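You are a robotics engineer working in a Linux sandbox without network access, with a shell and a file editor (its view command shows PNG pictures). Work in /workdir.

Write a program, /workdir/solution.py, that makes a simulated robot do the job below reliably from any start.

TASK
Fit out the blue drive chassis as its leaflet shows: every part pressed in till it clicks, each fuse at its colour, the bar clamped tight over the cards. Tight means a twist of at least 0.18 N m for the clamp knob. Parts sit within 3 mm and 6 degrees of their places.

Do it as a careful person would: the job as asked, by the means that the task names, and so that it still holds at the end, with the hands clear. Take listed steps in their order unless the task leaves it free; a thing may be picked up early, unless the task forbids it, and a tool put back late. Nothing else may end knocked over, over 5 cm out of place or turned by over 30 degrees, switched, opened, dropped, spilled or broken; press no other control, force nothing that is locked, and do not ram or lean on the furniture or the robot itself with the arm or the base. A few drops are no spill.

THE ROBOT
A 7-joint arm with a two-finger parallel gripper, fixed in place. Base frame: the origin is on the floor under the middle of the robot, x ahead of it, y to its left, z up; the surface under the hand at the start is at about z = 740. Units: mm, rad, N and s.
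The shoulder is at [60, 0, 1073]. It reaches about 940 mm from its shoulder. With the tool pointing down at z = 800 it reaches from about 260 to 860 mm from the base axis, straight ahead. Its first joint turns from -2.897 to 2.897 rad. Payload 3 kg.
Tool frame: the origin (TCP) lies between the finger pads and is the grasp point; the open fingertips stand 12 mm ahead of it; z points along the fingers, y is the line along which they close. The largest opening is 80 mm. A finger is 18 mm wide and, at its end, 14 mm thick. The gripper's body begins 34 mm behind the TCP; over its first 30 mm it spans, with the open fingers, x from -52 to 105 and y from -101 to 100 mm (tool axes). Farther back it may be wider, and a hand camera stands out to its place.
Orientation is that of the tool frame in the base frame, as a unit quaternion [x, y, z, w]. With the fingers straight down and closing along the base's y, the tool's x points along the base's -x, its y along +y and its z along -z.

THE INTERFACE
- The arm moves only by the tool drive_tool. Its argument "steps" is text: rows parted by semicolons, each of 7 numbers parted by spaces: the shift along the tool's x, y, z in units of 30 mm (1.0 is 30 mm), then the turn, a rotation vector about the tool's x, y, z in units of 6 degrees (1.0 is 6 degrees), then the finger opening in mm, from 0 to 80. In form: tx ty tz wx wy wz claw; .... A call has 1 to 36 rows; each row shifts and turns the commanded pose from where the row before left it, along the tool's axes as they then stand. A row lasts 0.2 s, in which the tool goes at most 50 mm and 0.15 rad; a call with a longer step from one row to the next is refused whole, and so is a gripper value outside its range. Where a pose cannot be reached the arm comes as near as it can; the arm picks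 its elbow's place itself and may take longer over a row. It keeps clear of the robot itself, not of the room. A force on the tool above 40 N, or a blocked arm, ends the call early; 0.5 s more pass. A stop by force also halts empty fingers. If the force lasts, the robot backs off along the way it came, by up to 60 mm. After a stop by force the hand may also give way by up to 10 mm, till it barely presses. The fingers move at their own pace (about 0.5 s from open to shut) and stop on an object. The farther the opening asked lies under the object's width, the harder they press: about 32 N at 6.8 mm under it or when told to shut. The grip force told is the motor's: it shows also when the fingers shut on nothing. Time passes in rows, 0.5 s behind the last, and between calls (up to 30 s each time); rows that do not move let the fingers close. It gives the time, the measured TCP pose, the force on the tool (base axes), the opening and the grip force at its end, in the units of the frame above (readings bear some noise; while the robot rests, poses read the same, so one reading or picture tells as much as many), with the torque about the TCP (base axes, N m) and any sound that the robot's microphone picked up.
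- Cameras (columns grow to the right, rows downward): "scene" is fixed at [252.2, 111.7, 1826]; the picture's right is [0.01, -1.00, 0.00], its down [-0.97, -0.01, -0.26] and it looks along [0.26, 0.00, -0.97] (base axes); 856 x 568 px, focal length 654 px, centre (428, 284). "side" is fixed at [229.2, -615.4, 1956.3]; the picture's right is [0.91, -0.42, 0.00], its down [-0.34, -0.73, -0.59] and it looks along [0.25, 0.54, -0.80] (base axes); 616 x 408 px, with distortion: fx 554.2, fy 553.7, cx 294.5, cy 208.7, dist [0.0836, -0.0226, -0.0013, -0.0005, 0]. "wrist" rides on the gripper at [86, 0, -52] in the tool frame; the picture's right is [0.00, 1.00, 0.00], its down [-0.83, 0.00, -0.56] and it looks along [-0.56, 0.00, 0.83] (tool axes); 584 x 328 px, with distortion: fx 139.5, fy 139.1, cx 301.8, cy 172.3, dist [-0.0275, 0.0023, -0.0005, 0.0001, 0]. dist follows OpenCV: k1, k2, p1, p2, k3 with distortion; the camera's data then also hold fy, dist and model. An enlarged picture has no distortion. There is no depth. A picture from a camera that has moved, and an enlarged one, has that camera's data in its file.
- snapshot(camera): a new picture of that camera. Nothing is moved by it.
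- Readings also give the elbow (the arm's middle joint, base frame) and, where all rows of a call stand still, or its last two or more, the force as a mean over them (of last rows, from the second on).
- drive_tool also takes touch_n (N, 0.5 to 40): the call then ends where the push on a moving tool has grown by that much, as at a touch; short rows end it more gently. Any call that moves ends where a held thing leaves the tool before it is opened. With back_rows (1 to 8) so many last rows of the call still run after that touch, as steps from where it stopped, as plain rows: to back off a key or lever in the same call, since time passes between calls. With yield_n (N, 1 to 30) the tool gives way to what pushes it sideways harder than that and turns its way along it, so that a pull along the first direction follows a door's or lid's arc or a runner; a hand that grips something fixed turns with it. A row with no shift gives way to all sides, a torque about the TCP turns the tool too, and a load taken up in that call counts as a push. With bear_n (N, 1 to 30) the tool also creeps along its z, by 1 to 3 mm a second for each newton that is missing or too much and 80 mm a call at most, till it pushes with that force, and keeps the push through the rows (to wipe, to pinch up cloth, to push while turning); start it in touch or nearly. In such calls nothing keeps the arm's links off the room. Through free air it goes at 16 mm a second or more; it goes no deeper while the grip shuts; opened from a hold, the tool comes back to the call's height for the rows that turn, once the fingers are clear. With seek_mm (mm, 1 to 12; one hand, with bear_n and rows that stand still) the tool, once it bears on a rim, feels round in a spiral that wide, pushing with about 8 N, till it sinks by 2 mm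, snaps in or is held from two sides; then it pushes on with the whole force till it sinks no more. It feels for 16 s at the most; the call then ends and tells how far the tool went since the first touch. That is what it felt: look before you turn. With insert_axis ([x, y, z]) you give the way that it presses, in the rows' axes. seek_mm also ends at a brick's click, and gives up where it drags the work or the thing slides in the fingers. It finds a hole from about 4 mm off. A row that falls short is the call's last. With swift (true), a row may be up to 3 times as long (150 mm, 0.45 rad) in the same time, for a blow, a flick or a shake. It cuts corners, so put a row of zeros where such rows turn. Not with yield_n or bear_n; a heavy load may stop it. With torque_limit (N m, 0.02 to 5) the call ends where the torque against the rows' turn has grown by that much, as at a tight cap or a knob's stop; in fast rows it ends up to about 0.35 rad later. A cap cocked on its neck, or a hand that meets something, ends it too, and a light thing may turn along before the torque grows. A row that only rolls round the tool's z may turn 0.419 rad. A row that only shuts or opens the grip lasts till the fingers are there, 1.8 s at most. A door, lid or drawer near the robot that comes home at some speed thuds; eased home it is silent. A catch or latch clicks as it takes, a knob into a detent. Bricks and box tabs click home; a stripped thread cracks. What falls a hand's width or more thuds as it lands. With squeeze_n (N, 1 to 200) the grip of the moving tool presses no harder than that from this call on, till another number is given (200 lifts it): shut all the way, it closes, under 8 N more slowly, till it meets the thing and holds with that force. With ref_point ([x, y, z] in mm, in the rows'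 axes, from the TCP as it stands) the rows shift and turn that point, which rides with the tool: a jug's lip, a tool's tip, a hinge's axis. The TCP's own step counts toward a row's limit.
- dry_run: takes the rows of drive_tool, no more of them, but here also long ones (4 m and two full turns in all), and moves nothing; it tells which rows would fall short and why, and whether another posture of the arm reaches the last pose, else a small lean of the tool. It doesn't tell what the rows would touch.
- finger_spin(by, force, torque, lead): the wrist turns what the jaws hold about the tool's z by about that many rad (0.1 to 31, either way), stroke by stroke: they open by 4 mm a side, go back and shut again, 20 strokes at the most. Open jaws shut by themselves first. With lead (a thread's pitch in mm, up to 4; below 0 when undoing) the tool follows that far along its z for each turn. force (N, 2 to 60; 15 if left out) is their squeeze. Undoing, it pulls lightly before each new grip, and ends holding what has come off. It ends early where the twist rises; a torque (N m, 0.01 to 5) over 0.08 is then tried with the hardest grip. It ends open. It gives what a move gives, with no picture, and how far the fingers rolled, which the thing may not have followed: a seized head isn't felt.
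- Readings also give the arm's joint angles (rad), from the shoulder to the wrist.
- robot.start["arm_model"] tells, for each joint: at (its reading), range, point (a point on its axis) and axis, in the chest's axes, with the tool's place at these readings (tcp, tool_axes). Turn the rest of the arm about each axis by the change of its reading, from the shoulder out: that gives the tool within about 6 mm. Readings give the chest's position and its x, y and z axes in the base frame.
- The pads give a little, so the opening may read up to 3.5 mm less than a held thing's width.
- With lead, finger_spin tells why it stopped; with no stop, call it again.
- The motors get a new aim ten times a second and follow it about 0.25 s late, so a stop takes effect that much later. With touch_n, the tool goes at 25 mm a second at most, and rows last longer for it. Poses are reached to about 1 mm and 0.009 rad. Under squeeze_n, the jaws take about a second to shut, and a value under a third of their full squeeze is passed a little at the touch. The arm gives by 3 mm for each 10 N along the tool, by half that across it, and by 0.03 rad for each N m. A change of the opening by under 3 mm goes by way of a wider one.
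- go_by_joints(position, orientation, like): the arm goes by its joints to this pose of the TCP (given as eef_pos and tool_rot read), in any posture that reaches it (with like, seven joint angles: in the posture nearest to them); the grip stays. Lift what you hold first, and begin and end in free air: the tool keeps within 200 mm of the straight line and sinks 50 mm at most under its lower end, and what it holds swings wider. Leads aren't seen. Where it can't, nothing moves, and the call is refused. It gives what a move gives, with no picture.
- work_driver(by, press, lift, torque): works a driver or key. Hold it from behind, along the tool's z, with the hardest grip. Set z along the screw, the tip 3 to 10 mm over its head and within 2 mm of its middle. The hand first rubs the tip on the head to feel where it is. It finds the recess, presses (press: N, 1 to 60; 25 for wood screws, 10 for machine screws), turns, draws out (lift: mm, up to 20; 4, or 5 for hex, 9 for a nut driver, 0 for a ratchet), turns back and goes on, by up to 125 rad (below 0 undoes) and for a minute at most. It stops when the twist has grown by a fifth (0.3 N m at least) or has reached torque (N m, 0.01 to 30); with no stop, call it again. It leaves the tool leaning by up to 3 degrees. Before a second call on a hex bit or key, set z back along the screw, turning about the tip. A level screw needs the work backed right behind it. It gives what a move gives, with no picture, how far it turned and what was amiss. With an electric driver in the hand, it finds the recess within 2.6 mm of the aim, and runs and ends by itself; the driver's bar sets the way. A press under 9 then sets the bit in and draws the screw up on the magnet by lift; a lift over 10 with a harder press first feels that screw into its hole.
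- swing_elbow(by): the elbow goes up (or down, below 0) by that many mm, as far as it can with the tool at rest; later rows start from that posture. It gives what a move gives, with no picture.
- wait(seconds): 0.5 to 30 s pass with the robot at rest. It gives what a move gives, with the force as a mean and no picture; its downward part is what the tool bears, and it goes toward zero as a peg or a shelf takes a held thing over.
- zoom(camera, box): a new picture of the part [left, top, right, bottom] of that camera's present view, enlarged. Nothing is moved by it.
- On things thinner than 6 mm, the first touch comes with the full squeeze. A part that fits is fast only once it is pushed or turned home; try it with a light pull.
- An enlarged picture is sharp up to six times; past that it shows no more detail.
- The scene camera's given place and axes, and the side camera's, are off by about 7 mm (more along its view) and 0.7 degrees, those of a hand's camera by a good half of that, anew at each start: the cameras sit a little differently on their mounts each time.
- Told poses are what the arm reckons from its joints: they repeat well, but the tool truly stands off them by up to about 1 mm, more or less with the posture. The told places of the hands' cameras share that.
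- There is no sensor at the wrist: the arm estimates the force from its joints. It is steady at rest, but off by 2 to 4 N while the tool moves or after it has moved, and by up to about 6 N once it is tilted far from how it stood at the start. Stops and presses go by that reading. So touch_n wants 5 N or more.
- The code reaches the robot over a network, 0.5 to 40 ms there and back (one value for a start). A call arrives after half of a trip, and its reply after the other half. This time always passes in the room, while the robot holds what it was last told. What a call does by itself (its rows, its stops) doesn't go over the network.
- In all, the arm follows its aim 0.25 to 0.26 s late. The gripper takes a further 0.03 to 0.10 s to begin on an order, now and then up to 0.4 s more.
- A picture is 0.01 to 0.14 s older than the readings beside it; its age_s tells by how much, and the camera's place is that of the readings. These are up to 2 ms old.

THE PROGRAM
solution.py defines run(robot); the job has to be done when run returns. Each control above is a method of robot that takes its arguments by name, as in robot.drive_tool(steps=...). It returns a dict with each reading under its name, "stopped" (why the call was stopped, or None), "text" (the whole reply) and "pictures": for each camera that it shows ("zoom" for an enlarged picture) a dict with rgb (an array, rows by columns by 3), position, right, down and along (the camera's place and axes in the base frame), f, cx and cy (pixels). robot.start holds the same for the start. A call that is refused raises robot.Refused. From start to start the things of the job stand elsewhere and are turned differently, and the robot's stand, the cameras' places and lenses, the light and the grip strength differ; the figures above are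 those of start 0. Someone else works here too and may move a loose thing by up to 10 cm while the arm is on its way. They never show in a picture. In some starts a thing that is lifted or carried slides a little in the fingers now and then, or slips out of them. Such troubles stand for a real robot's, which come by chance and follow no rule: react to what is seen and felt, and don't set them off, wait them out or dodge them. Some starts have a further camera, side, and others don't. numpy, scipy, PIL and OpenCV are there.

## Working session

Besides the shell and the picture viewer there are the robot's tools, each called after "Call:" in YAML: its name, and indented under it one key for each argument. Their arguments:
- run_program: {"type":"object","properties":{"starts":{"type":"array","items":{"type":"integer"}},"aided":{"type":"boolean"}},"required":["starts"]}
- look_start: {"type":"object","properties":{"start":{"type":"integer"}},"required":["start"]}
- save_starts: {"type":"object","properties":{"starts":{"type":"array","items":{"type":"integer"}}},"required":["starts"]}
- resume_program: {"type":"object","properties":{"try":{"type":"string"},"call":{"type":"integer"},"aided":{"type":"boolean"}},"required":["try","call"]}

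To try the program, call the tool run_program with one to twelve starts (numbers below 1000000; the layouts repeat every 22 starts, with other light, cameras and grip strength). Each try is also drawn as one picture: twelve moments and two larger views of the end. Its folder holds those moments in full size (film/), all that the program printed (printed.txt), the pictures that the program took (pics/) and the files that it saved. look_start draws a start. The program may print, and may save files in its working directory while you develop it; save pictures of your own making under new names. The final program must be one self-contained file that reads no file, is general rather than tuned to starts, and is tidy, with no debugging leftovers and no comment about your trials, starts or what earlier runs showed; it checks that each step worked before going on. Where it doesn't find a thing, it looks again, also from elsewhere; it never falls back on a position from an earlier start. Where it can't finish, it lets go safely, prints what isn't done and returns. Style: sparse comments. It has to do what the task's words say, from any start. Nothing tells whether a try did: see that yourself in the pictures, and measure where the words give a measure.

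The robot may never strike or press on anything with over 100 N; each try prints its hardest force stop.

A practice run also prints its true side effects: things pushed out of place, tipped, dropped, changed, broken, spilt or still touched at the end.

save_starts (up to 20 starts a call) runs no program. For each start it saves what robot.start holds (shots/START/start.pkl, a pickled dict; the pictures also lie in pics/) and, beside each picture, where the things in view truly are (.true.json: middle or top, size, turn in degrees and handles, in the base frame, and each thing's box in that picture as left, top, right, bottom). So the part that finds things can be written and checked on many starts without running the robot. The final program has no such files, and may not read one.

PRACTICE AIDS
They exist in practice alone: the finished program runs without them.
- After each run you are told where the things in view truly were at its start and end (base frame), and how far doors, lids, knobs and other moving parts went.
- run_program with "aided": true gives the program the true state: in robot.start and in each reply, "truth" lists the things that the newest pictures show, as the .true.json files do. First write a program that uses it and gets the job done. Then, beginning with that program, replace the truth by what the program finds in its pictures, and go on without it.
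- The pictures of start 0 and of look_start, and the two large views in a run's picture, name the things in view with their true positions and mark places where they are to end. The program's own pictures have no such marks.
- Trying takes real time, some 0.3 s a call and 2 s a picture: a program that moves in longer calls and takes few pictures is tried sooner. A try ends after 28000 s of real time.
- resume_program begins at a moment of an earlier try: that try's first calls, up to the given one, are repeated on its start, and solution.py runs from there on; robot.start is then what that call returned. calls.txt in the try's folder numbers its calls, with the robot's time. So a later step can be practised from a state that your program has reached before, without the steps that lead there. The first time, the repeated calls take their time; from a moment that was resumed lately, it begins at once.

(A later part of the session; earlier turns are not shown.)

```bash
cd /workdir && wc -l src/* && cat build.sh && cat src/10_geometry.py src/20_models.py
```

```text
   209 src/10_geometry.py
   170 src/20_models.py
   270 src/30_vision.py
   123 src/35_parts.py
   263 src/40_finding.py
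    78 src/45_ground.py
   183 src/50_arm.py
   113 src/55_scene.py
   154 src/60_cell.py
   136 src/65_finder.py
   223 src/70_planner.py
   140 src/80_hand.py
   148 src/90_job.py
  2210 total
#!/bin/bash
cd /workdir
if [ "$1" = dev ]; then cat src/[0-9]*.py $2 > solution.py; else cat src/[0-9]*.py | grep -v '#dbg$' > solution.py; fi
cat src/[0-9]*.py > dev/sol.py
python3 -c "import solution" && wc -l solution.py
"""Fits out the drive chassis: cards, fuses, relays, terminal blocks, bar and knobs.

Lengths are in mm. Poses are 4x4 matrices in the chassis frame (origin on the table under
its middle, x to its back, y to its left). A part's origin is the middle of its top face.
"""
from contextlib import suppress
from dataclasses import dataclass
from functools import cached_property, lru_cache
from itertools import product

import cv2
import numpy as np
from scipy import ndimage
from scipy.spatial.transform import Rotation
import pickle, time, traceback  #dbg

X, Y, Z = np.eye(3)
inv = np.linalg.inv
norm = np.linalg.norm
np.set_printoptions(precision=2, suppress=True, linewidth=170)  #dbg
LOG, SHOTS, INHAND = [], [], []  #dbg
def note(*a): LOG.append('# ' + ' '.join(str(round(x, 2) if isinstance(x, (float, np.floating)) else x) for x in a))  #dbg


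class Trouble(Exception):
    """A step did not work out."""


# ---------------------------------------------------------------- geometry

def pose(R, p):
    R = np.asarray(R, float)
    T = np.zeros(R.shape[:-2] + (4, 4))
    T[..., :3, :3], T[..., :3, 3], T[..., 3, 3] = R, p, 1
    return T


def shift(x=0., y=0., z=0.):
    return pose(np.eye(3), (x, y, z))


def twist(v):
    v = np.asarray(v, float)
    return pose(Rotation.from_rotvec(v[..., 3:]).as_matrix(), v[..., :3])


def untwist(T):
    return np.r_[T[:3, 3], Rotation.from_matrix(T[:3, :3]).as_rotvec()]


def turn(axis, degrees):
    return twist(np.r_[0, 0, 0, axis * np.radians(degrees)])


def apply(T, points):
    points = np.asarray(points, float)
    moved = points @ np.swapaxes(T[..., :3, :3], -1, -2)
    return moved + (T[..., :3, 3] if points.ndim == 1 else T[..., None, :3, 3])


def unit(v):
    return v / (norm(v, axis=-1, keepdims=True) + 1e-12)


def swing(a, b):
    """The shortest rotation vector from direction a to direction b."""
    axis = np.cross(a, b)
    return unit(axis) * np.arctan2(norm(axis), a @ b)


def spin(rotvec):
    return twist(np.r_[0, 0, 0, rotvec])


def heading(v):
    return np.degrees(np.arctan2(v[1], v[0]))


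def lean(T):
    return np.degrees(np.arccos(np.clip(T[..., 2, 2], -1, 1)))


def ring(x, y, radius, count, phase=0.):
    angles = phase + np.arange(count) * 2 * np.pi / count
    return np.column_stack([x + radius * np.cos(angles), y + radius * np.sin(angles)])


def oblong(x, y, dx, dy):
    return np.array([(-1, -1), (1, -1), (1, 1), (-1, 1)]) * (dx / 2, dy / 2) + (x, y)


DOWN = turn(Y, 180)


@dataclass
class Solid:
    """A convex prism: normals @ p <= offsets. The corners are two rings, low then high."""
    normals: np.ndarray
    offsets: np.ndarray
    corners: np.ndarray

    def placed(self, T):
        normals = self.normals @ T[:3, :3].T
        return Solid(normals, self.offsets + normals @ T[:3, 3], apply(T, self.corners))

    def outside(self, points):
        return (points @ self.normals.T - self.offsets).max(-1)

    def skin(self, step):
        """Points all over the surface, edges included."""
        low, high = np.split(self.corners, 2)
        n = len(low)
        quads = [(low[i], low[i - 1], high[i], high[i - 1]) for i in range(n)]
        quads += [(r[i], r[i + 1], r[-i - 1], r[-i - 2]) for r in (low, high) for i in range((n - 1) // 2)]
        points = []
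        for a, b, c, d in quads:
            s = np.linspace(0, 1, int(max(norm(b - a), norm(d - c)) / step) + 2)[:, None, None]
            t = np.linspace(0, 1, int(max(norm(c - a), norm(d - b)) / step) + 2)[None, :, None]
            points.append(((a + s * (b - a)) * (1 - t) + (c + s * (d - c)) * t).reshape(-1, 3))
        return np.unique(np.concatenate(points).round(1), axis=0)


def first_hit(solids, eye, rays, shrink=0.):
    """For each ray, the multiple of its length at which it first enters a solid."""
    reach = np.full(len(rays), np.inf)
    directions = unit(rays)
    for solid in solids:
        middle = solid.corners.mean(0)
        radius, distance = norm(solid.corners - middle, axis=1).max(), norm(middle - eye)
        bound = np.sqrt(distance ** 2 - radius ** 2) if distance > radius else -np.inf
        near = np.flatnonzero(directions @ (middle - eye) >= bound)
        if len(near):
            rate = solid.normals @ rays[near].T + 1e-12
            t = (solid.offsets - shrink - solid.normals @ eye)[:, None] / rate
            enter, leave = np.where(rate < 0, t, 0).max(0), np.where(rate > 0, t, np.inf).min(0)
            reach[near] = np.minimum(reach[near], np.where(enter < leave, enter, np.inf))
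    return reach


class Shape:
    """Convex solids together with the edges and marks that a camera sees of them."""

    def __init__(self, step=1.5):
        self.solids, self.lines, self.step = [], [], step

    def prism(self, outline, low, high, axis=2, edges="top side bottom", bevel=0., solid=True):
        outline = np.array(outline, float)
        order = np.argsort([(axis + 1) % 3, (axis + 2) % 3, axis])

        def lift(flat, level):
            return np.column_stack([flat, np.full(len(flat), level)])[:, order]

        out = unit((np.roll(outline, -1, 0) - outline)[:, ::-1] * (1, -1))
        out *= np.sign(((outline - outline.mean(0)) * out).sum(1))[:, None]
        sides, up = lift(out, 0), np.eye(3)[axis]
        lower, upper = lift(outline, low), lift(outline, high)
        if solid:
            offsets = np.r_[(sides * lower).sum(1), high, -low]
            self.solids.append(Solid(np.vstack([sides, up, -up]), offsets, np.vstack([lower, upper])))
        for i, side in enumerate(sides):
            j = (i + 1) % len(sides)
            choice = {"top": (upper[i], upper[j], side, up, bevel),
                      "bottom": (lower[i], lower[j], side, -up, bevel),
                      "side": (lower[i], upper[i], sides[i - 1], side, bevel),
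                      "foot": (lower[i], lower[j], side, side, 0)}
            self.lines += [choice[name] for name in edges.split()]

    def box(self, x, y, dx, dy, low, high, **options):
        self.prism(oblong(x, y, dx, dy), low, high, **options)

    def mark(self, points, normal, closed=True):
        points = np.array(points, float)
        for i in range(0 if closed else 1, len(points)):
            self.lines.append((points[i - 1], points[i], normal, normal, 0))

    def print_on_top(self, outline, level):
        self.mark([(x, y, level) for x, y in outline], Z)

    def placed(self, T):
        return [solid.placed(T) for solid in self.solids]

    @cached_property
    def corners(self):
        return np.concatenate([solid.corners for solid in self.solids])

    @cached_property
    def samples(self):
        rows = []
        for a, b, first, second, bevel in self.lines:
            length = norm(b - a)
            count, spare = max(1, round((length - 1.5) / self.step)), min(.75 / length, .3)
            for t in spare + (1 - 2 * spare) * (np.arange(count) + .5) / count:
                rows.append((a + t * (b - a), (b - a) / length, first, second, [bevel]))
        return [np.array(column, float) for column in zip(*rows)]

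    def edges_from(self, eye):
        """Points on the edges that face the eye, and their directions."""
        points, along, first, second, bevel = self.samples
        sight = unit(eye - points)
        a, b = (first * sight).sum(1), (second * sight).sum(1)
        ridge = first + second
        rim = unit(np.cross(along, sight))
        rim *= np.sign((rim * ridge).sum(1))[:, None]
        bulge = np.where((a * b < 0)[:, None], rim, unit(ridge))
        points = points + bevel * (bulge - 2 * ridge / (ridge ** 2).sum(1)[:, None])
        facing = np.maximum(a, b) > .08
        return points[facing], along[facing]


# ---------------------------------------------------------------- the kit and the hand

ROW_X, CAGE_X, SOCKET_TOP, BOARD_TOP, GUIDE_TOP = -56.5, 41.5, 23., 12.4, 57.3
CARD_YS, FUSE_YS, RELAY_YS = (64, 32, 0, -32, -64), (125, 98, 71), (33, -12)
BLOCK_YS, POST_YS, POST_TOP, STUD_TOP = (-48, -102, -75, -129), (112.2, -112.2), 100.5, 121.4
TRAY_TOP, RACK_TOP, RACK_PITCH, RACK_CARD_TOP = 17.5, 26., 30., 90.
TRAY_POCKETS = [(3, y) for y in (-57, -19, 19, 57)]


def chassis_shape():
    s = Shape(3.)
    s.box(-96.9, 0, 2.75, 299.1, 0, 22, edges="top side")
    s.box(96.9, 0, 2.75, 299.1, 0, 50, edges="top side")
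    s.box(0, 0, 196.6, 299.1, 0, BOARD_TOP, edges="")
    s.print_on_top(oblong(0, 0, 191.1, 293.6), BOARD_TOP)
    for side in (-1, 1):
        low, high = sorted((side * 149.55, side * 146.8))
        s.prism([(0, -98.3), (0, 98.3), (50, 98.3), (22, -98.3)], low, high, axis=1, edges="")
        for y in (low, high):
            s.mark([(-98.3, y, 22), (98.3, y, 50)], Z, False)
        s.box(71.3, side * 157.8, 30, 16.4, 0, 3, edges="")
        s.prism(ring(71.3, side * 158.5, 6, 8), 3, 9, edges="")
        s.box(CAGE_X + side * 42.2, 0, 2.8, 149.2, BOARD_TOP, GUIDE_TOP, edges="top side foot")
        s.box(CAGE_X + side * 37, 0, 7.4, 149.2, BOARD_TOP, GUIDE_TOP - .5, edges="")
        for y in (-48, -16, 16, 48):
            s.print_on_top(oblong(CAGE_X + side * 35.9, y, 5.4, 23.1), GUIDE_TOP)
    for y in POST_YS:
        s.prism(ring(CAGE_X, y, 6.3, 6), BOARD_TOP, POST_TOP, edges="top")
        s.prism(ring(CAGE_X, y, 3, 8), POST_TOP, STUD_TOP, edges="")
    for y in CARD_YS:
        s.box(CAGE_X, y, 66, 9.9, BOARD_TOP, SOCKET_TOP, edges="top")
        s.mark([(-2.1, y + dy, z) for dy, z in oblong(0, 44.5, 19.8, 8.4)], -X)
    for y in FUSE_YS:
        s.box(ROW_X, y, 34.8, 15, BOARD_TOP, SOCKET_TOP, edges="top side foot", bevel=.5)
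        s.mark([(x, y + dy, BOARD_TOP) for x, dy in oblong(-17.3, 0, 10, 24.3)], Z, False)
        for dx in (-8, 8):
            s.print_on_top(oblong(ROW_X + dx, y, 10.2, 3.8), SOCKET_TOP - .3)
    for y in RELAY_YS:
        s.box(ROW_X, y, 31.8, 31.8, BOARD_TOP, SOCKET_TOP, edges="top foot", bevel=.5)
        for dy in (-8, 8):
            s.print_on_top(oblong(ROW_X, y + dy, 26.1, 3.8), SOCKET_TOP - .3)
    for y in BLOCK_YS:
        s.box(ROW_X, y, 35.1, 15.1, BOARD_TOP, SOCKET_TOP + .2, edges="top", bevel=.3)
        s.print_on_top(oblong(ROW_X, y, 29.4, 9.5), SOCKET_TOP)
    return s


def tray_shape():
    s = Shape(3.)
    s.box(0, 0, 198, 150, 0, TRAY_TOP, edges="top", bevel=.5)
    holes = [oblong(-71.3, y, 26.4, 3.15) for y in (-46, 0, 46)]
    holes += [oblong(x, y, 28.4, 8.25) for x, y in TRAY_POCKETS]
    holes += [oblong(78, y, 22.3, 19) for y in (-35, 35)]
    for hole in holes:
        s.print_on_top(hole, TRAY_TOP)
    return s


def rack_shape():
    s = Shape(3.)
    s.box(0, 0, 92, 156, 0, RACK_TOP, edges="top", bevel=.5)
    for k in range(-2, 3):
        s.print_on_top(oblong(0, k * RACK_PITCH, 78, 3), RACK_TOP)
    return s


def leaflet_shape():
    s = Shape(3.)
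    s.prism([(0, 0), (0, 250), (420, 250), (420, 242)], -210.5, 210.5, axis=1, edges="")
    s.mark([(115, -210.5, 200), (0, -210.5, 0), (0, 210.5, 0), (115, 210.5, 200)], unit(np.array([-1, 0, .58])), False)
    return s


def rests_shape():
    s = Shape()
    for x in (-80, 80):
        s.box(x, 0, 11, 37, -20, -8)
    return s


def wall_shape():
    s = Shape()
    s.box(400, 0, 180, 1500, 0, 900)
    return s


def add_blade(shape, x, y, width, top, tip):
    a, b = x - width / 2, x + width / 2
    outline = [(top, a), (top, b), (tip + 2.2, b), (tip, b - 1.5), (tip, a + 1.5), (tip + 2.2, a)]
    shape.prism(outline, y - .75, y + .75, axis=1, edges="top bottom")


def fuse_shape():
    s = Shape()
    s.box(0, 0, 28.8, 8.9, -21.5, 0, bevel=.7)
    for x in (-8, 8):
        add_blade(s, x, 0, 8.3, -21.5, -31.5)
    return s


def relay_shape():
    s = Shape()
    s.box(0, 0, 27.8, 27.8, -26, 0, bevel=1.2)
    for x, y in product((-7.2, 7.2), (-8, 8)):
        add_blade(s, x, y, 6.7, -26, -35.5)
    return s


def block_shape():
    s = Shape()
    s.box(0, 0, 30.9, 13, -18.8, 0, bevel=.8)
    s.box(0, 0, 27, 7.1, -28, -18.8, edges="side bottom")
    for x in (-11.4, -3.8, 3.8, 11.4):
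        s.print_on_top(ring(x, 0, 2.7, 8), .2)
        for side in (-1, 1):
            s.mark([(u, side * 6.5, z) for u, z in oblong(x, -8.9, 4.5, 6.2)], side * Y)
    return s


def knob_shape():
    s = Shape()
    s.prism(ring(0, 0, 14.5, 10), -12, 0, edges="top bottom")
    s.prism(ring(0, 0, 8, 10), -17, -12, edges="bottom")
    s.print_on_top(ring(0, 0, 3, 12), 0)
    s.mark([(x, y, -17) for x, y in ring(0, 0, 3, 12)], -Z)
    return s


def bar_shape():
    s = Shape(3.)
    s.box(0, 0, 248, 20, -8, 0, edges="top bottom")
    for x in POST_YS:
        s.print_on_top(ring(x, 0, 3.8, 16), 0)
    return s


def card_shape(heat_sink):
    s = Shape()
    s.box(0, 0, 40, 11.8, -18.3, 0, bevel=1.2)
    s.box(0, 0, 76, 2.1, -76, -16)
    s.box(-11.3, 0, 36.5, 2.1, -84, -76, edges="bottom")
    if heat_sink:
        s.box(0, -6, 28, 10, -50, -24, edges="top")
    return s


@lru_cache(None)
def finger_shape(opening):
    s = Shape()
    for side in (-1, 1):
        profile = [(0, 12), (14, 12), (14, -4), (26, -24), (26, -34), (0, -34)]
        for part in (profile[:3] + [(0, -4)], [(0, -4)] + profile[2:]):
            s.prism([(side * (opening / 2 + y), z) for y, z in part], -9, 9, axis=0, edges="")
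    return s


def palm_shape():
    s = Shape()
    s.prism([(-34, -20), (-34, 20), (-60, 30), (-100, 30), (-100, -30), (-60, -30)], -101, 101, axis=1)
    s.box(-42, 0, 24, 60, -100, -45)
    s.prism([(-45, 97), (-66, 111), (-82, 90), (-60, 74)], -24, 24, axis=1)
    s.box(58, 0, 60, 48, -90, -64)
    s.prism(ring(0, 0, 48, 12), -290, -100)
    return s


CHASSIS, TRAY, RACK = chassis_shape(), tray_shape(), rack_shape()
LEAFLET, RESTS, WALL, PALM = leaflet_shape(), rests_shape(), wall_shape(), palm_shape()
```

```bash
cd /workdir && cat src/50_arm.py src/55_scene.py src/60_cell.py
```

```text
# ---------------------------------------------------------------- the arm

class Linkage:
    """The arm's joints, to foresee what it can reach and where its links will be."""

    def __init__(self, start):
        model = start["arm_model"]
        chest = pose(np.transpose(start["chest axes"]), start["chest position"])
        self.rest = np.array(model["at"])
        self.low, self.high = np.transpose(model["range"])
        self.points = apply(chest, model["point"])
        self.axes = unit(np.array(model["axis"]) @ chest[:3, :3].T)
        self.tool = chest @ pose(Rotation.from_matrix(np.transpose(model["tool_axes"])).as_matrix(), model["tcp"])
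        wrist = apply(inv(self.tool), self.points[5])
        self.wrist_depth, self.wrist_radius = -wrist[2], norm(wrist[:2])
        stretched = [self.forward(np.r_[self.rest[:3], bend, self.rest[4:]])[1] for bend in np.arange(.2, .9, .05)]
        self.reach = max(norm(points[5] - points[1]) for points in stretched)

    def slack(self, tools):
        """How much reach the arm has to spare, at best, in poses in the base frame."""
        way = apply(tools, -self.wrist_depth * Z) - self.points[1]
        along = (way * tools[:, :3, 2]).sum(1)
        return self.reach - np.hypot(along, np.sqrt((way ** 2).sum(1) - along ** 2) - self.wrist_radius)

    def forward(self, joints):
        turns = Rotation.from_rotvec(self.axes * (joints - self.rest)[:, None]).as_matrix()
        links = pose(turns, self.points - np.einsum("nij,nj->ni", turns, self.points))
        for i in range(1, 7):
            links[i] = links[i - 1] @ links[i]
        points = np.einsum("nij,nj->ni", links[:, :3, :3], self.points) + links[:, :3, 3]
        return links[6] @ self.tool, points, np.einsum("nij,nj->ni", links[:, :3, :3], self.axes)

    def solve(self, target, joints=None, rounds=12):
        """Joint angles for a pose in the base frame, or None; with no joints given, elbow up."""
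        centring = .3 if joints is None else 0
        if joints is None:
            azimuth = np.arctan2(target[1, 3], target[0, 3])
            roll = azimuth - np.radians(bearing(target)[1])
            roll = (roll + 1.25 * np.pi) % (2 * np.pi) - 1.25 * np.pi
            joints, rounds = np.array([azimuth, .5, 0, 1.7, 0, .9, roll]), 30
        for _ in range(rounds):
            tool, points, axes = self.forward(joints)
            error = np.r_[(target - tool)[:3, 3] / 300, untwist(target @ inv(tool))[3:]]
            if norm(error) < .002:
                return joints
            rates = np.vstack([np.cross(axes, tool[:3, 3] - points).T / 300, axes.T])
            back = rates.T @ inv(rates @ rates.T + 1e-3 * np.eye(6))
            wish = np.array([0, 0, -centring * joints[2], 0, 0, 0, 0])
            step = back @ error + min(1, 20 * norm(error)) * (wish - back @ rates @ wish)
            joints = joints + step * min(1, .4 / abs(step).max())
            joints = np.clip(joints, self.low + (.08, .08, .08, .42, .08, .1, .1), self.high - .1)
        return None

    def balls(self, joints):
        """Centres and radii of spheres round the wrist and the forearm."""
        _, points, axes = self.forward(joints)
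        places = [(0, 0, 62), (90, 0, 60), (85, 90, 52), (70, 170, 55), (0, 260, 68)]
        return [(points[5] + side * axes[5] - back * axes[4], radius) for side, back, radius in places]


def bearing(T):
    """A tool pose as its swing away from straight down and its yaw in degrees."""
    tilt = swing(-Z, T[:3, 2])
    return tilt, heading(-(spin(-tilt) @ T)[:3, 0])


def between(A, B, mm=42., degrees=7.5, long_way=False):
    """Poses from A (left out) to B, a row apart at the most."""
    (tilt_a, yaw_a), (tilt_b, yaw_b) = bearing(A), bearing(B)
    yaw = (yaw_b - yaw_a + 180) % 360 - 180
    yaw -= 360 * np.sign(yaw) * long_way
    way = (B - A)[:3, 3]
    count = int(max(norm(way) / mm, (abs(yaw) + np.degrees(norm(tilt_b - tilt_a))) / degrees)) + 1
    return [shift(*(A[:3, 3] + t * way)) @ spin(tilt_a + t * (tilt_b - tilt_a)) @ turn(Z, yaw_a + t * yaw) @ DOWN
            for t in np.arange(1, count + 1) / count]


class Arm:
    """Drives the robot in the chassis frame and keeps track of the commanded pose."""

    def __init__(self, robot):
        self.robot, self.reading = robot, robot.start
        self.linkage = Linkage(robot.start)
        self.camera = Picture(robot.start["pictures"]["wrist"])
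        self.frame, self.lens = np.eye(4), np.eye(4)
        self.aim = self.tool
        self.mount = inv(self.tool) @ self.camera.told
        self.opening = self.width
        self.snapped = False

    @property
    def tool(self):
        rotation = Rotation.from_quat(self.reading["tool_rot"]).as_matrix()
        return inv(self.frame) @ pose(rotation, self.reading["eef_pos"])

    @property
    def width(self):
        return self.reading["gripper_width"]

    @property
    def force(self):
        return np.array(self.reading["ft_force"])

    @property
    def joints(self):
        return np.array(self.reading["joint angles"])

    def set_frame(self, frame, lens):
        self.aim = inv(frame) @ self.frame @ self.aim
        self.frame, self.lens = frame, lens

    def take(self, reply):
        self.reading = reply
        self.snapped |= any(sound in reply["text"] for sound in ("snap", "click"))
        extra = [l for l in reply["text"].split("\n") if not l.startswith(("time_s", "eef_pos", "tool_rot", "ft_", "mean force", "gripper_", "joint", "elbow", "chest"))]  #dbg
        LOG.append(f"{reply['time_s']} {self.tool[:3, 3]} tilt {np.degrees(bearing(self.tool)[0][:2])} yaw {bearing(self.tool)[1]:.1f} err {(self.tool - self.aim)[:3, 3]} F {reply['ft_force']} w {self.width} {reply['gripper_force']} q {reply['joint angles']} {' '.join(extra)}")  #dbg
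        return reply["stopped"]

    def drive(self, path, **options):
        """Goes through the poses, one row each, and tells why it stopped early, if it did."""
        for first in range(0, len(path), 36):
            start, rows = self.aim, []
            for target in path[first:first + 36]:
                step = untwist(inv(self.aim) @ target)
                rows.append([*step[:3] / 30, *np.degrees(step[3:]) / 6, self.opening])
                self.aim = target
            steps = ";".join(" ".join(f"{value:.5f}" for value in row) for row in rows)
            try:
                stopped = self.take(self.robot.drive_tool(steps=steps, **options))
            except self.robot.Refused as refusal:
                self.aim = start
                raise Trouble(f"a move was refused ({refusal})")
            if stopped:
                way = unit((self.aim - start)[:3, 3])
                on_line = shift(*way * (way @ (self.tool - self.aim)[:3, 3])) @ self.aim
                self.aim = on_line if "row's line" in stopped else self.tool
                return stopped
        return None

    def resync(self):
        """In free air, draws the reckoned command towards the measured place."""
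        self.aim = shift(*.35 * (self.tool - self.aim)[:3, 3]) @ self.aim

    def raise_elbow(self):
        with suppress(self.robot.Refused):
            self.take(self.robot.swing_elbow(by=150))

    def move(self, target, mm=42., **options):
        return self.drive(between(self.aim, target, mm), **options)

    def nudge(self, way, mm=42., **options):
        return self.move(shift(*way) @ self.aim, mm, **options)

    def grip(self, opening, **options):
        self.opening = float(np.clip(opening, 0, 80))
        return self.drive([self.aim] * 2, **options)

    def settle(self, target, tip=(0, 0, 0), within=.3, degrees=.5):
        """Brings a point of the tool exactly to its place, against the joints' friction."""
        for _ in range(7):
            miss = apply(target, tip) - apply(self.tool, tip)
            twisted = untwist(inv(self.tool) @ target)[3:]
            straight = np.degrees(norm(twisted)) < degrees
            if norm(miss * (1, 1, .5)) < within and straight:
                return
            turned = self.aim if straight else self.aim @ shift(*tip) @ spin(.6 * twisted) @ inv(shift(*tip))
            if self.move(shift(*.6 * miss * min(1, 5 / norm(miss))) @ turned):
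                return

    def photograph(self, point, zoom):
        """An enlarged picture of the hand camera, round a point."""
        self.camera.T = self.tool @ self.mount @ self.lens
        half = self.camera.size / 2 / zoom
        middle = np.clip(self.camera.project(np.asarray(point, float)), half, self.camera.size - half)
        box = [round(float(value), 1) for value in (*middle - half, *middle + half)]
        picture = Picture(self.robot.zoom(camera="wrist", box=box)["pictures"]["zoom"])
        picture.T = inv(self.frame) @ picture.told @ self.lens
        picture.tool = picture.T @ inv(self.mount @ self.lens)
        picture.hand = finger_shape(round(self.width)).placed(picture.tool) + PALM.placed(picture.tool)[:1]
        picture.number = len(SHOTS); SHOTS.append((picture.told, picture.T, picture.tool, self.width))  #dbg
        return picture


# ---------------------------------------------------------------- what is known of the table

def over_chassis(point):
    return CHASSIS.solids[2].outside(point * (1, 1, 0) + 6 * Z) < -2


class Scene:
    """Fixtures, parts and clutter. Until they have been seen, generous bounds stand for them."""

    def __init__(self):
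        self.fixtures = {"chassis": (CHASSIS, np.eye(4)), "wall": (WALL, np.eye(4)),
                         "leaflet": (LEAFLET, shift(100)), "other leaflet": (LEAFLET, shift(100, -690))}
        self.parts, self.pictures, self.blanks = [], [], []
        self.clutter = np.full(Ground.SIZE, 95, np.float32)
        self.grounds = {}

    def place_of(self, name):
        return self.fixtures[name][1] if name in self.fixtures else None

    def solids(self, *without):
        things = [*self.fixtures.values(), *((p.kind.shape, p.T) for p in self.parts if p not in without and p.grasp is None)]
        return [solid for shape, T in things for solid in shape.placed(T)]

    def around(self, point, *without, radius=170):
        """The solids that may hide something at the point."""
        return [solid for solid in self.solids(*without) if solid.outside(point) < radius]

    def ground(self, *without):
        solids = self.solids(*without)
        key = (sum(solid.corners.sum() for solid in solids), len(solids), self.clutter.sum())
        if key not in self.grounds:
            self.grounds = dict([*self.grounds.items()][-2:] + [(key, Ground(solids, self.clutter))])
        return self.grounds[key]

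    def floors(self, kind, point):
        """The levels at which a part near the point may rest."""
        if over_chassis(point):
            highest = self.ground().under(point + grid(-12, 13, -12, 13, 6)).max()
            return list(np.arange(BOARD_TOP, max(highest, SOCKET_TOP) + 1, 5.3))
        floors = [0]
        for name, level in (("tray", TRAY_TOP), ("rack", RACK_TOP)):
            if name in self.fixtures:
                shape, T = self.fixtures[name]
                if shape.placed(T)[0].outside(point * (1, 1, 0) + 3 * Z) < 8:
                    floors += [level, max(level - kind.sink, 0)]
        return floors

    def overlap(self, part):
        """How deep a part's body would reach into something else."""
        points = apply(part.T, part.kind.shape.solids[0].skin(5))
        return -min([points[:, 2].min()] + [solid.outside(points).min() for solid in self.around(part.middle, part, radius=40)])

    def in_sight(self, eyes, point):
        """For each eye, the share of a small disc round the point that it sees."""
        solids = self.around(point, *(part for part in self.parts if norm(part.middle - point) < 15))
        spots = point + np.column_stack([ring(0, 0, 8, 6), np.full(6, 3)])
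        return np.mean([first_hit(solids, spot, np.reshape(eyes, (-1, 3)) - spot) > 1 for spot in spots], 0)

    def views(self, point, most, least_scale=0.):
        """The closest pictures that show a point from different sides."""
        pictures = [p for p in self.pictures if p.scale(point) >= least_scale and p.shows(point, 20)]
        pictures.sort(key=lambda p: -p.scale(point))
        chosen = []
        for picture, share in zip(pictures, self.in_sight([p.eye for p in pictures], point)):
            apart = all(norm(swing(unit(picture.eye - point), unit(other.eye - point))) > .22 for other in chosen)
            if apart and share > .3 and first_hit(picture.hand, picture.eye, (point - picture.eye)[None])[0] > 1:
                chosen.append(picture)
        return chosen[:most]

    def find_fixtures(self):
        pictures, walls = self.pictures, CHASSIS.solids

        def settle_on(name, shape, guesses, least):
            T = max(guesses, key=lambda T: agreement(shape, [T] * len(pictures), pictures, walls))
            T, poses = fit(shape, T, pictures, (4, 4, .5, .003, .003, .03), (4, 3, 2, 1.5, 1), walls)
            note(name, untwist(T) * (1, 1, 1, 57, 57, 57), agreement(shape, poses, pictures, walls))  #dbg
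            if agreement(shape, poses, pictures, walls) > least:
                self.fixtures[name] = (shape, T)

        for name, ys in (("leaflet", (-30, 30)), ("other leaflet", (-750, -690))):
            seeing = [p for p in pictures if len(visible_edges(LEAFLET, shift(125, ys[1]), p, walls)[0]) > 60]
            guesses = [slide_onto(LEAFLET, shift(125, y), p, 35, walls) for p in seeing for y in ys]
            settle_on(name, LEAFLET, guesses + [shift(125, ys[1])], .45)
        tray = spot_flat(TRAY, TRAY_TOP, pictures, grid(-260, 240, -520, 420, 2), range(0, 360, 3))
        settle_on("tray", TRAY, [tray], .4)

    def spot_rack(self):
        """The rack's rough place, by its row of card handles."""
        pictures, area = self.pictures, grid(-400, 290, -520, 440, 2)
        depths = [depth_image(picture, self.solids()) for picture in pictures]
        handles = hull(pictures, [p.mask("red", "blue") for p in pictures], depths, area + 82 * Z)[0] ** 3

        def template(yaw, step):
            x, y, _ = np.moveaxis(grid(-90, 91, -90, 91, step) @ turn(Z, yaw)[:3, :3], -1, 0)
            return (abs(x) < 20) * (abs(y) < 70) * (abs((y + 15) % RACK_PITCH - 15) < 6) - .3 * (abs(x) < 32) * (abs(y) < 80)

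        return best_match(handles.astype(np.float32), template, area, range(-90, 90, 2))[1]

    def candidates(self, colour, near=None, radius=150):
        """Points at which a part of this colour may lie, the likeliest first."""
        area = grid(-420, 280, -520, 440, 3) if near is None else grid(-radius, radius, -radius, radius, 3) + near * (1, 1, 0)
        solids = self.solids()
        depths = [depth_image(picture, solids) for picture in self.pictures]
        found = blobs(colour, self.pictures, depths, area.astype(np.float32), range(4, 40 if near is None else 61, 7))
        leaflet = LEAFLET.placed(self.place_of("leaflet"))[0]

        def unlikely(point):
            return leaflet.outside(point) < 7 or any(norm(point - blank) < 15 for blank in self.blanks)

        found.sort(key=lambda blob: -blob[0] * (.3 if unlikely(blob[1]) else 1))
        return [point for _, point in found if min(solid.outside(point) for solid in solids) > -1]


# ---------------------------------------------------------------- getting about and looking

class Cell:
    """The arm in its surroundings: safe ways and good views."""

    def __init__(self, robot):
        self.arm = Arm(robot)
        self.scene = Scene()
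        self.load = None

    def can_hold(self, tool, ground, joints=None):
        """Joint angles at which the arm reaches the pose with its links clear, or None."""
        joints = self.arm.linkage.solve(self.arm.frame @ tool, joints)
        if joints is not None:
            back = inv(self.arm.frame)
            if all(ground.misses_ball(apply(back, centre), radius) for centre, radius in self.arm.linkage.balls(joints)):
                return joints
        return None

    def can_follow(self, path, ground):
        joints = self.arm.joints
        for tool in path:
            joints = self.can_hold(tool, ground, joints)
            if joints is None:
                return False
        return True

    def routes(self, start, target):
        """Ways from start to target as lists of corners, the lowest and straightest first."""
        lowest = min(start[2, 3], target[2, 3])
        for detour in (None, -40, -160):
            for level in np.arange(lowest, max(lowest + 1, 360), 20):
                a, b = (shift(z=max(0, level - T[2, 3])) @ T for T in (start, target))
                bends = [] if detour is None else [shift(min(0, detour - T[0, 3])) @ T for T in (a, b)]
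                yield [a, *bends, b]

    def travel(self, target, opening=None):
        """Rises, crosses clear of everything and comes down to the target."""
        arm, ground = self.arm, self.scene.ground()
        opening = arm.opening if opening is None else opening
        width = arm.width if self.load is not None else opening
        load = None if self.load is None else apply(inv(self.load.grasp), self.load.kind.skin)
        if abs(arm.joints[2]) > .35 and arm.aim[2, 3] > 90:
            arm.raise_elbow()
        for long_way in (False, True):
            tried = 0
            for corners in self.routes(arm.aim, target):
                legs = [(a, b, long_way and abs(bearing(a)[1] - bearing(b)[1]) > 1) for a, b in zip(corners, corners[1:])]
                swept = [T for a, b, around in legs for T in between(a, b, 20, 8, around)]
                if ground.hand_room(np.array([corners[0]] + swept), width, load).min() < 12:
                    continue
                rise = between(arm.aim, corners[0]) + [corners[0]] if corners[0][2, 3] > arm.aim[2, 3] + 1 else []
                cross = [T for a, b, around in legs for T in between(a, b, long_way=around)]
                sink = [corners[-1]] + between(corners[-1], target, 30) if corners[-1][2, 3] > target[2, 3] + 1 else []
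                tried += 1
                if tried % 4 == 1 and self.can_follow((rise + cross + sink)[::-2][::-1], ground):
                    if opening != arm.opening and rise:
                        self.follow(rise[:-1])
                        rise = []
                    arm.opening = opening
                    return self.follow(rise + cross + sink + [target] * 2)
        raise Trouble("no free way to a place")

    def follow(self, path, **options):
        stopped = self.arm.drive(path, **options)
        self.check_load()
        if stopped:
            raise Trouble(f"the arm was {stopped}")
        self.arm.resync()

    def check_load(self):
        if self.load is not None and self.arm.width < min(self.load.kind.size) - 4:
            raise Trouble(f"the {self.load.kind.name} slipped out of the fingers")

    def camera_pose(self, eye, rotation):
        tool = rotation.copy()
        tool[:3, 3] = eye - tool[:3, :3] @ self.arm.mount[:3, 3]
        return tool

    def viewpoints(self, point, distance, earlier, yaws):
        """Tool poses from which the hand camera sees the point, the best first."""
        ground, options = self.scene.ground(), []
        here, (_, yaw_now) = self.arm.aim[:3, 3], bearing(self.arm.aim)
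        backs = np.array([(x, y, np.sin(elevation)) for elevation, count in ((1.54, 1), (1.26, 8), (1, 12), (.77, 12))
                          for x, y in ring(0, 0, np.cos(elevation), count)])
        for back, share in zip(backs, self.scene.in_sight(point + distance * backs, point)):
            novelty = min([.6] + [norm(swing(back, unit(eye - point))) for eye in earlier])
            cost = -150 * share - 230 * novelty - 29 * np.arcsin(back[2])
            for yaw in yaws:
                upright = turn(Z, yaw) @ DOWN
                tilt = swing(upright[:3, :3] @ (-.31, 0, .95), -back)
                tilt *= max(0, 1 - .36 / norm(tilt))
                tool = self.camera_pose(point + distance * back, spin(tilt) @ upright)
                options.append((cost + 60 * norm(tilt) + .1 * abs(yaw - yaw_now) + .03 * norm(tool[:3, 3] - here), tool))
        for _, tool in sorted(options, key=lambda option: option[0]):
            if ground.hand_room(tool[None], 80)[0] >= 12 and self.can_hold(tool, ground) is not None:
                yield tool

    def look(self, point, distance=230, zoom=4, earlier=(), yaws=range(-90, 151, 30)):
        """A picture of the point, from another side than the earlier eyes."""
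        for _, tool in zip(range(4), self.viewpoints(point, distance, earlier, yaws)):
            with suppress(Trouble):
                self.travel(tool, 80)
                self.scene.pictures.append(self.arm.photograph(point, zoom))
                return self.scene.pictures[-1]
        return None

    def views(self, point, count=3, distance=230, zoom=4):
        """Close pictures of a point from several sides; takes those that are missing."""
        tried = []
        while len(tried) <= count:
            found = self.scene.views(point, count, 95 * zoom / distance)
            picture = len(found) < count and self.look(point, distance, zoom, tried + [p.eye for p in found])
            if not picture:
                break
            tried.append(picture.eye)
        return self.scene.views(point, count)

    def find_chassis(self):
        """Finds the chassis and calibrates the hand camera on it."""
        arm = self.arm
        level = grid(-200, 1100, -1100, 1100, 6, 755)
        pictures = [Picture(data) for data in arm.robot.start["pictures"].values()]
        _, rough = max((spot_chassis(p, level, range(-90, 91, 5)) for p in pictures), key=lambda match: match[0])
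        arm.set_frame(rough @ shift(z=-15), arm.lens)
        views = [((-190, 0, 330), 0, 0 * X, 2.5), ((-70, -200, 250), 90, 0 * X, 4), ((-140, -80, 230), 0, 25 * X, 4),
                 ((-210, 0, 210), 0, -25 * Y, 4), ((-140, 80, 230), 0, -25 * X, 4), ((-100, 160, 250), -70, 0 * X, 4)]
        pictures, pads = [], apply(inv(arm.mount), 9 * X)
        for eye, yaw, tilt, zoom in views:
            try:
                self.travel(self.camera_pose(eye, spin(np.radians(tilt)) @ turn(Z, yaw) @ DOWN), 80)
            except Trouble:
                continue
            picture = arm.photograph((-20, eye[1] / 6, 20), zoom)
            found = np.eye(4)
            if not pictures:
                score, found = spot_chassis(picture, grid(-250, 250, -300, 300, 2.5, 15), range(-12, 13))
                note("chassis", score, untwist(found))  #dbg
                found = found @ shift(z=-15)
            found = slide_onto(CHASSIS, found, picture, 12)
            found, _ = fit(CHASSIS, found, [picture], (5, 5, 5, .01, .01, .03), (4, 3, 2, 1.5))
            note("view", untwist(found) * (1, 1, 1, 57, 57, 57), support(CHASSIS, found, picture).mean())  #dbg
            picture.T = inv(found) @ picture.T
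            pictures.append(picture)
            arm.set_frame(*calibrate(pictures, arm.frame, arm.lens, pads))
        if len(pictures) < 4 or agreement(CHASSIS, [np.eye(4)] * len(pictures), pictures) < .3:
            raise Trouble("the chassis was not found")
        arm.grip(20)
        aside = finger_offset(arm.photograph(arm.tool[:3, 3], 2.6), arm.width)
        arm.set_frame(*calibrate(pictures, arm.frame, arm.lens @ shift(-aside), pads, pinned=True))
        note("frame", untwist(arm.frame) * (1, 1, 1, 57.3, 57.3, 57.3), "lens", untwist(arm.lens) * (1, 1, 1, 57, 57, 57), "aside", aside)  #dbg
        self.scene.pictures = pictures
```

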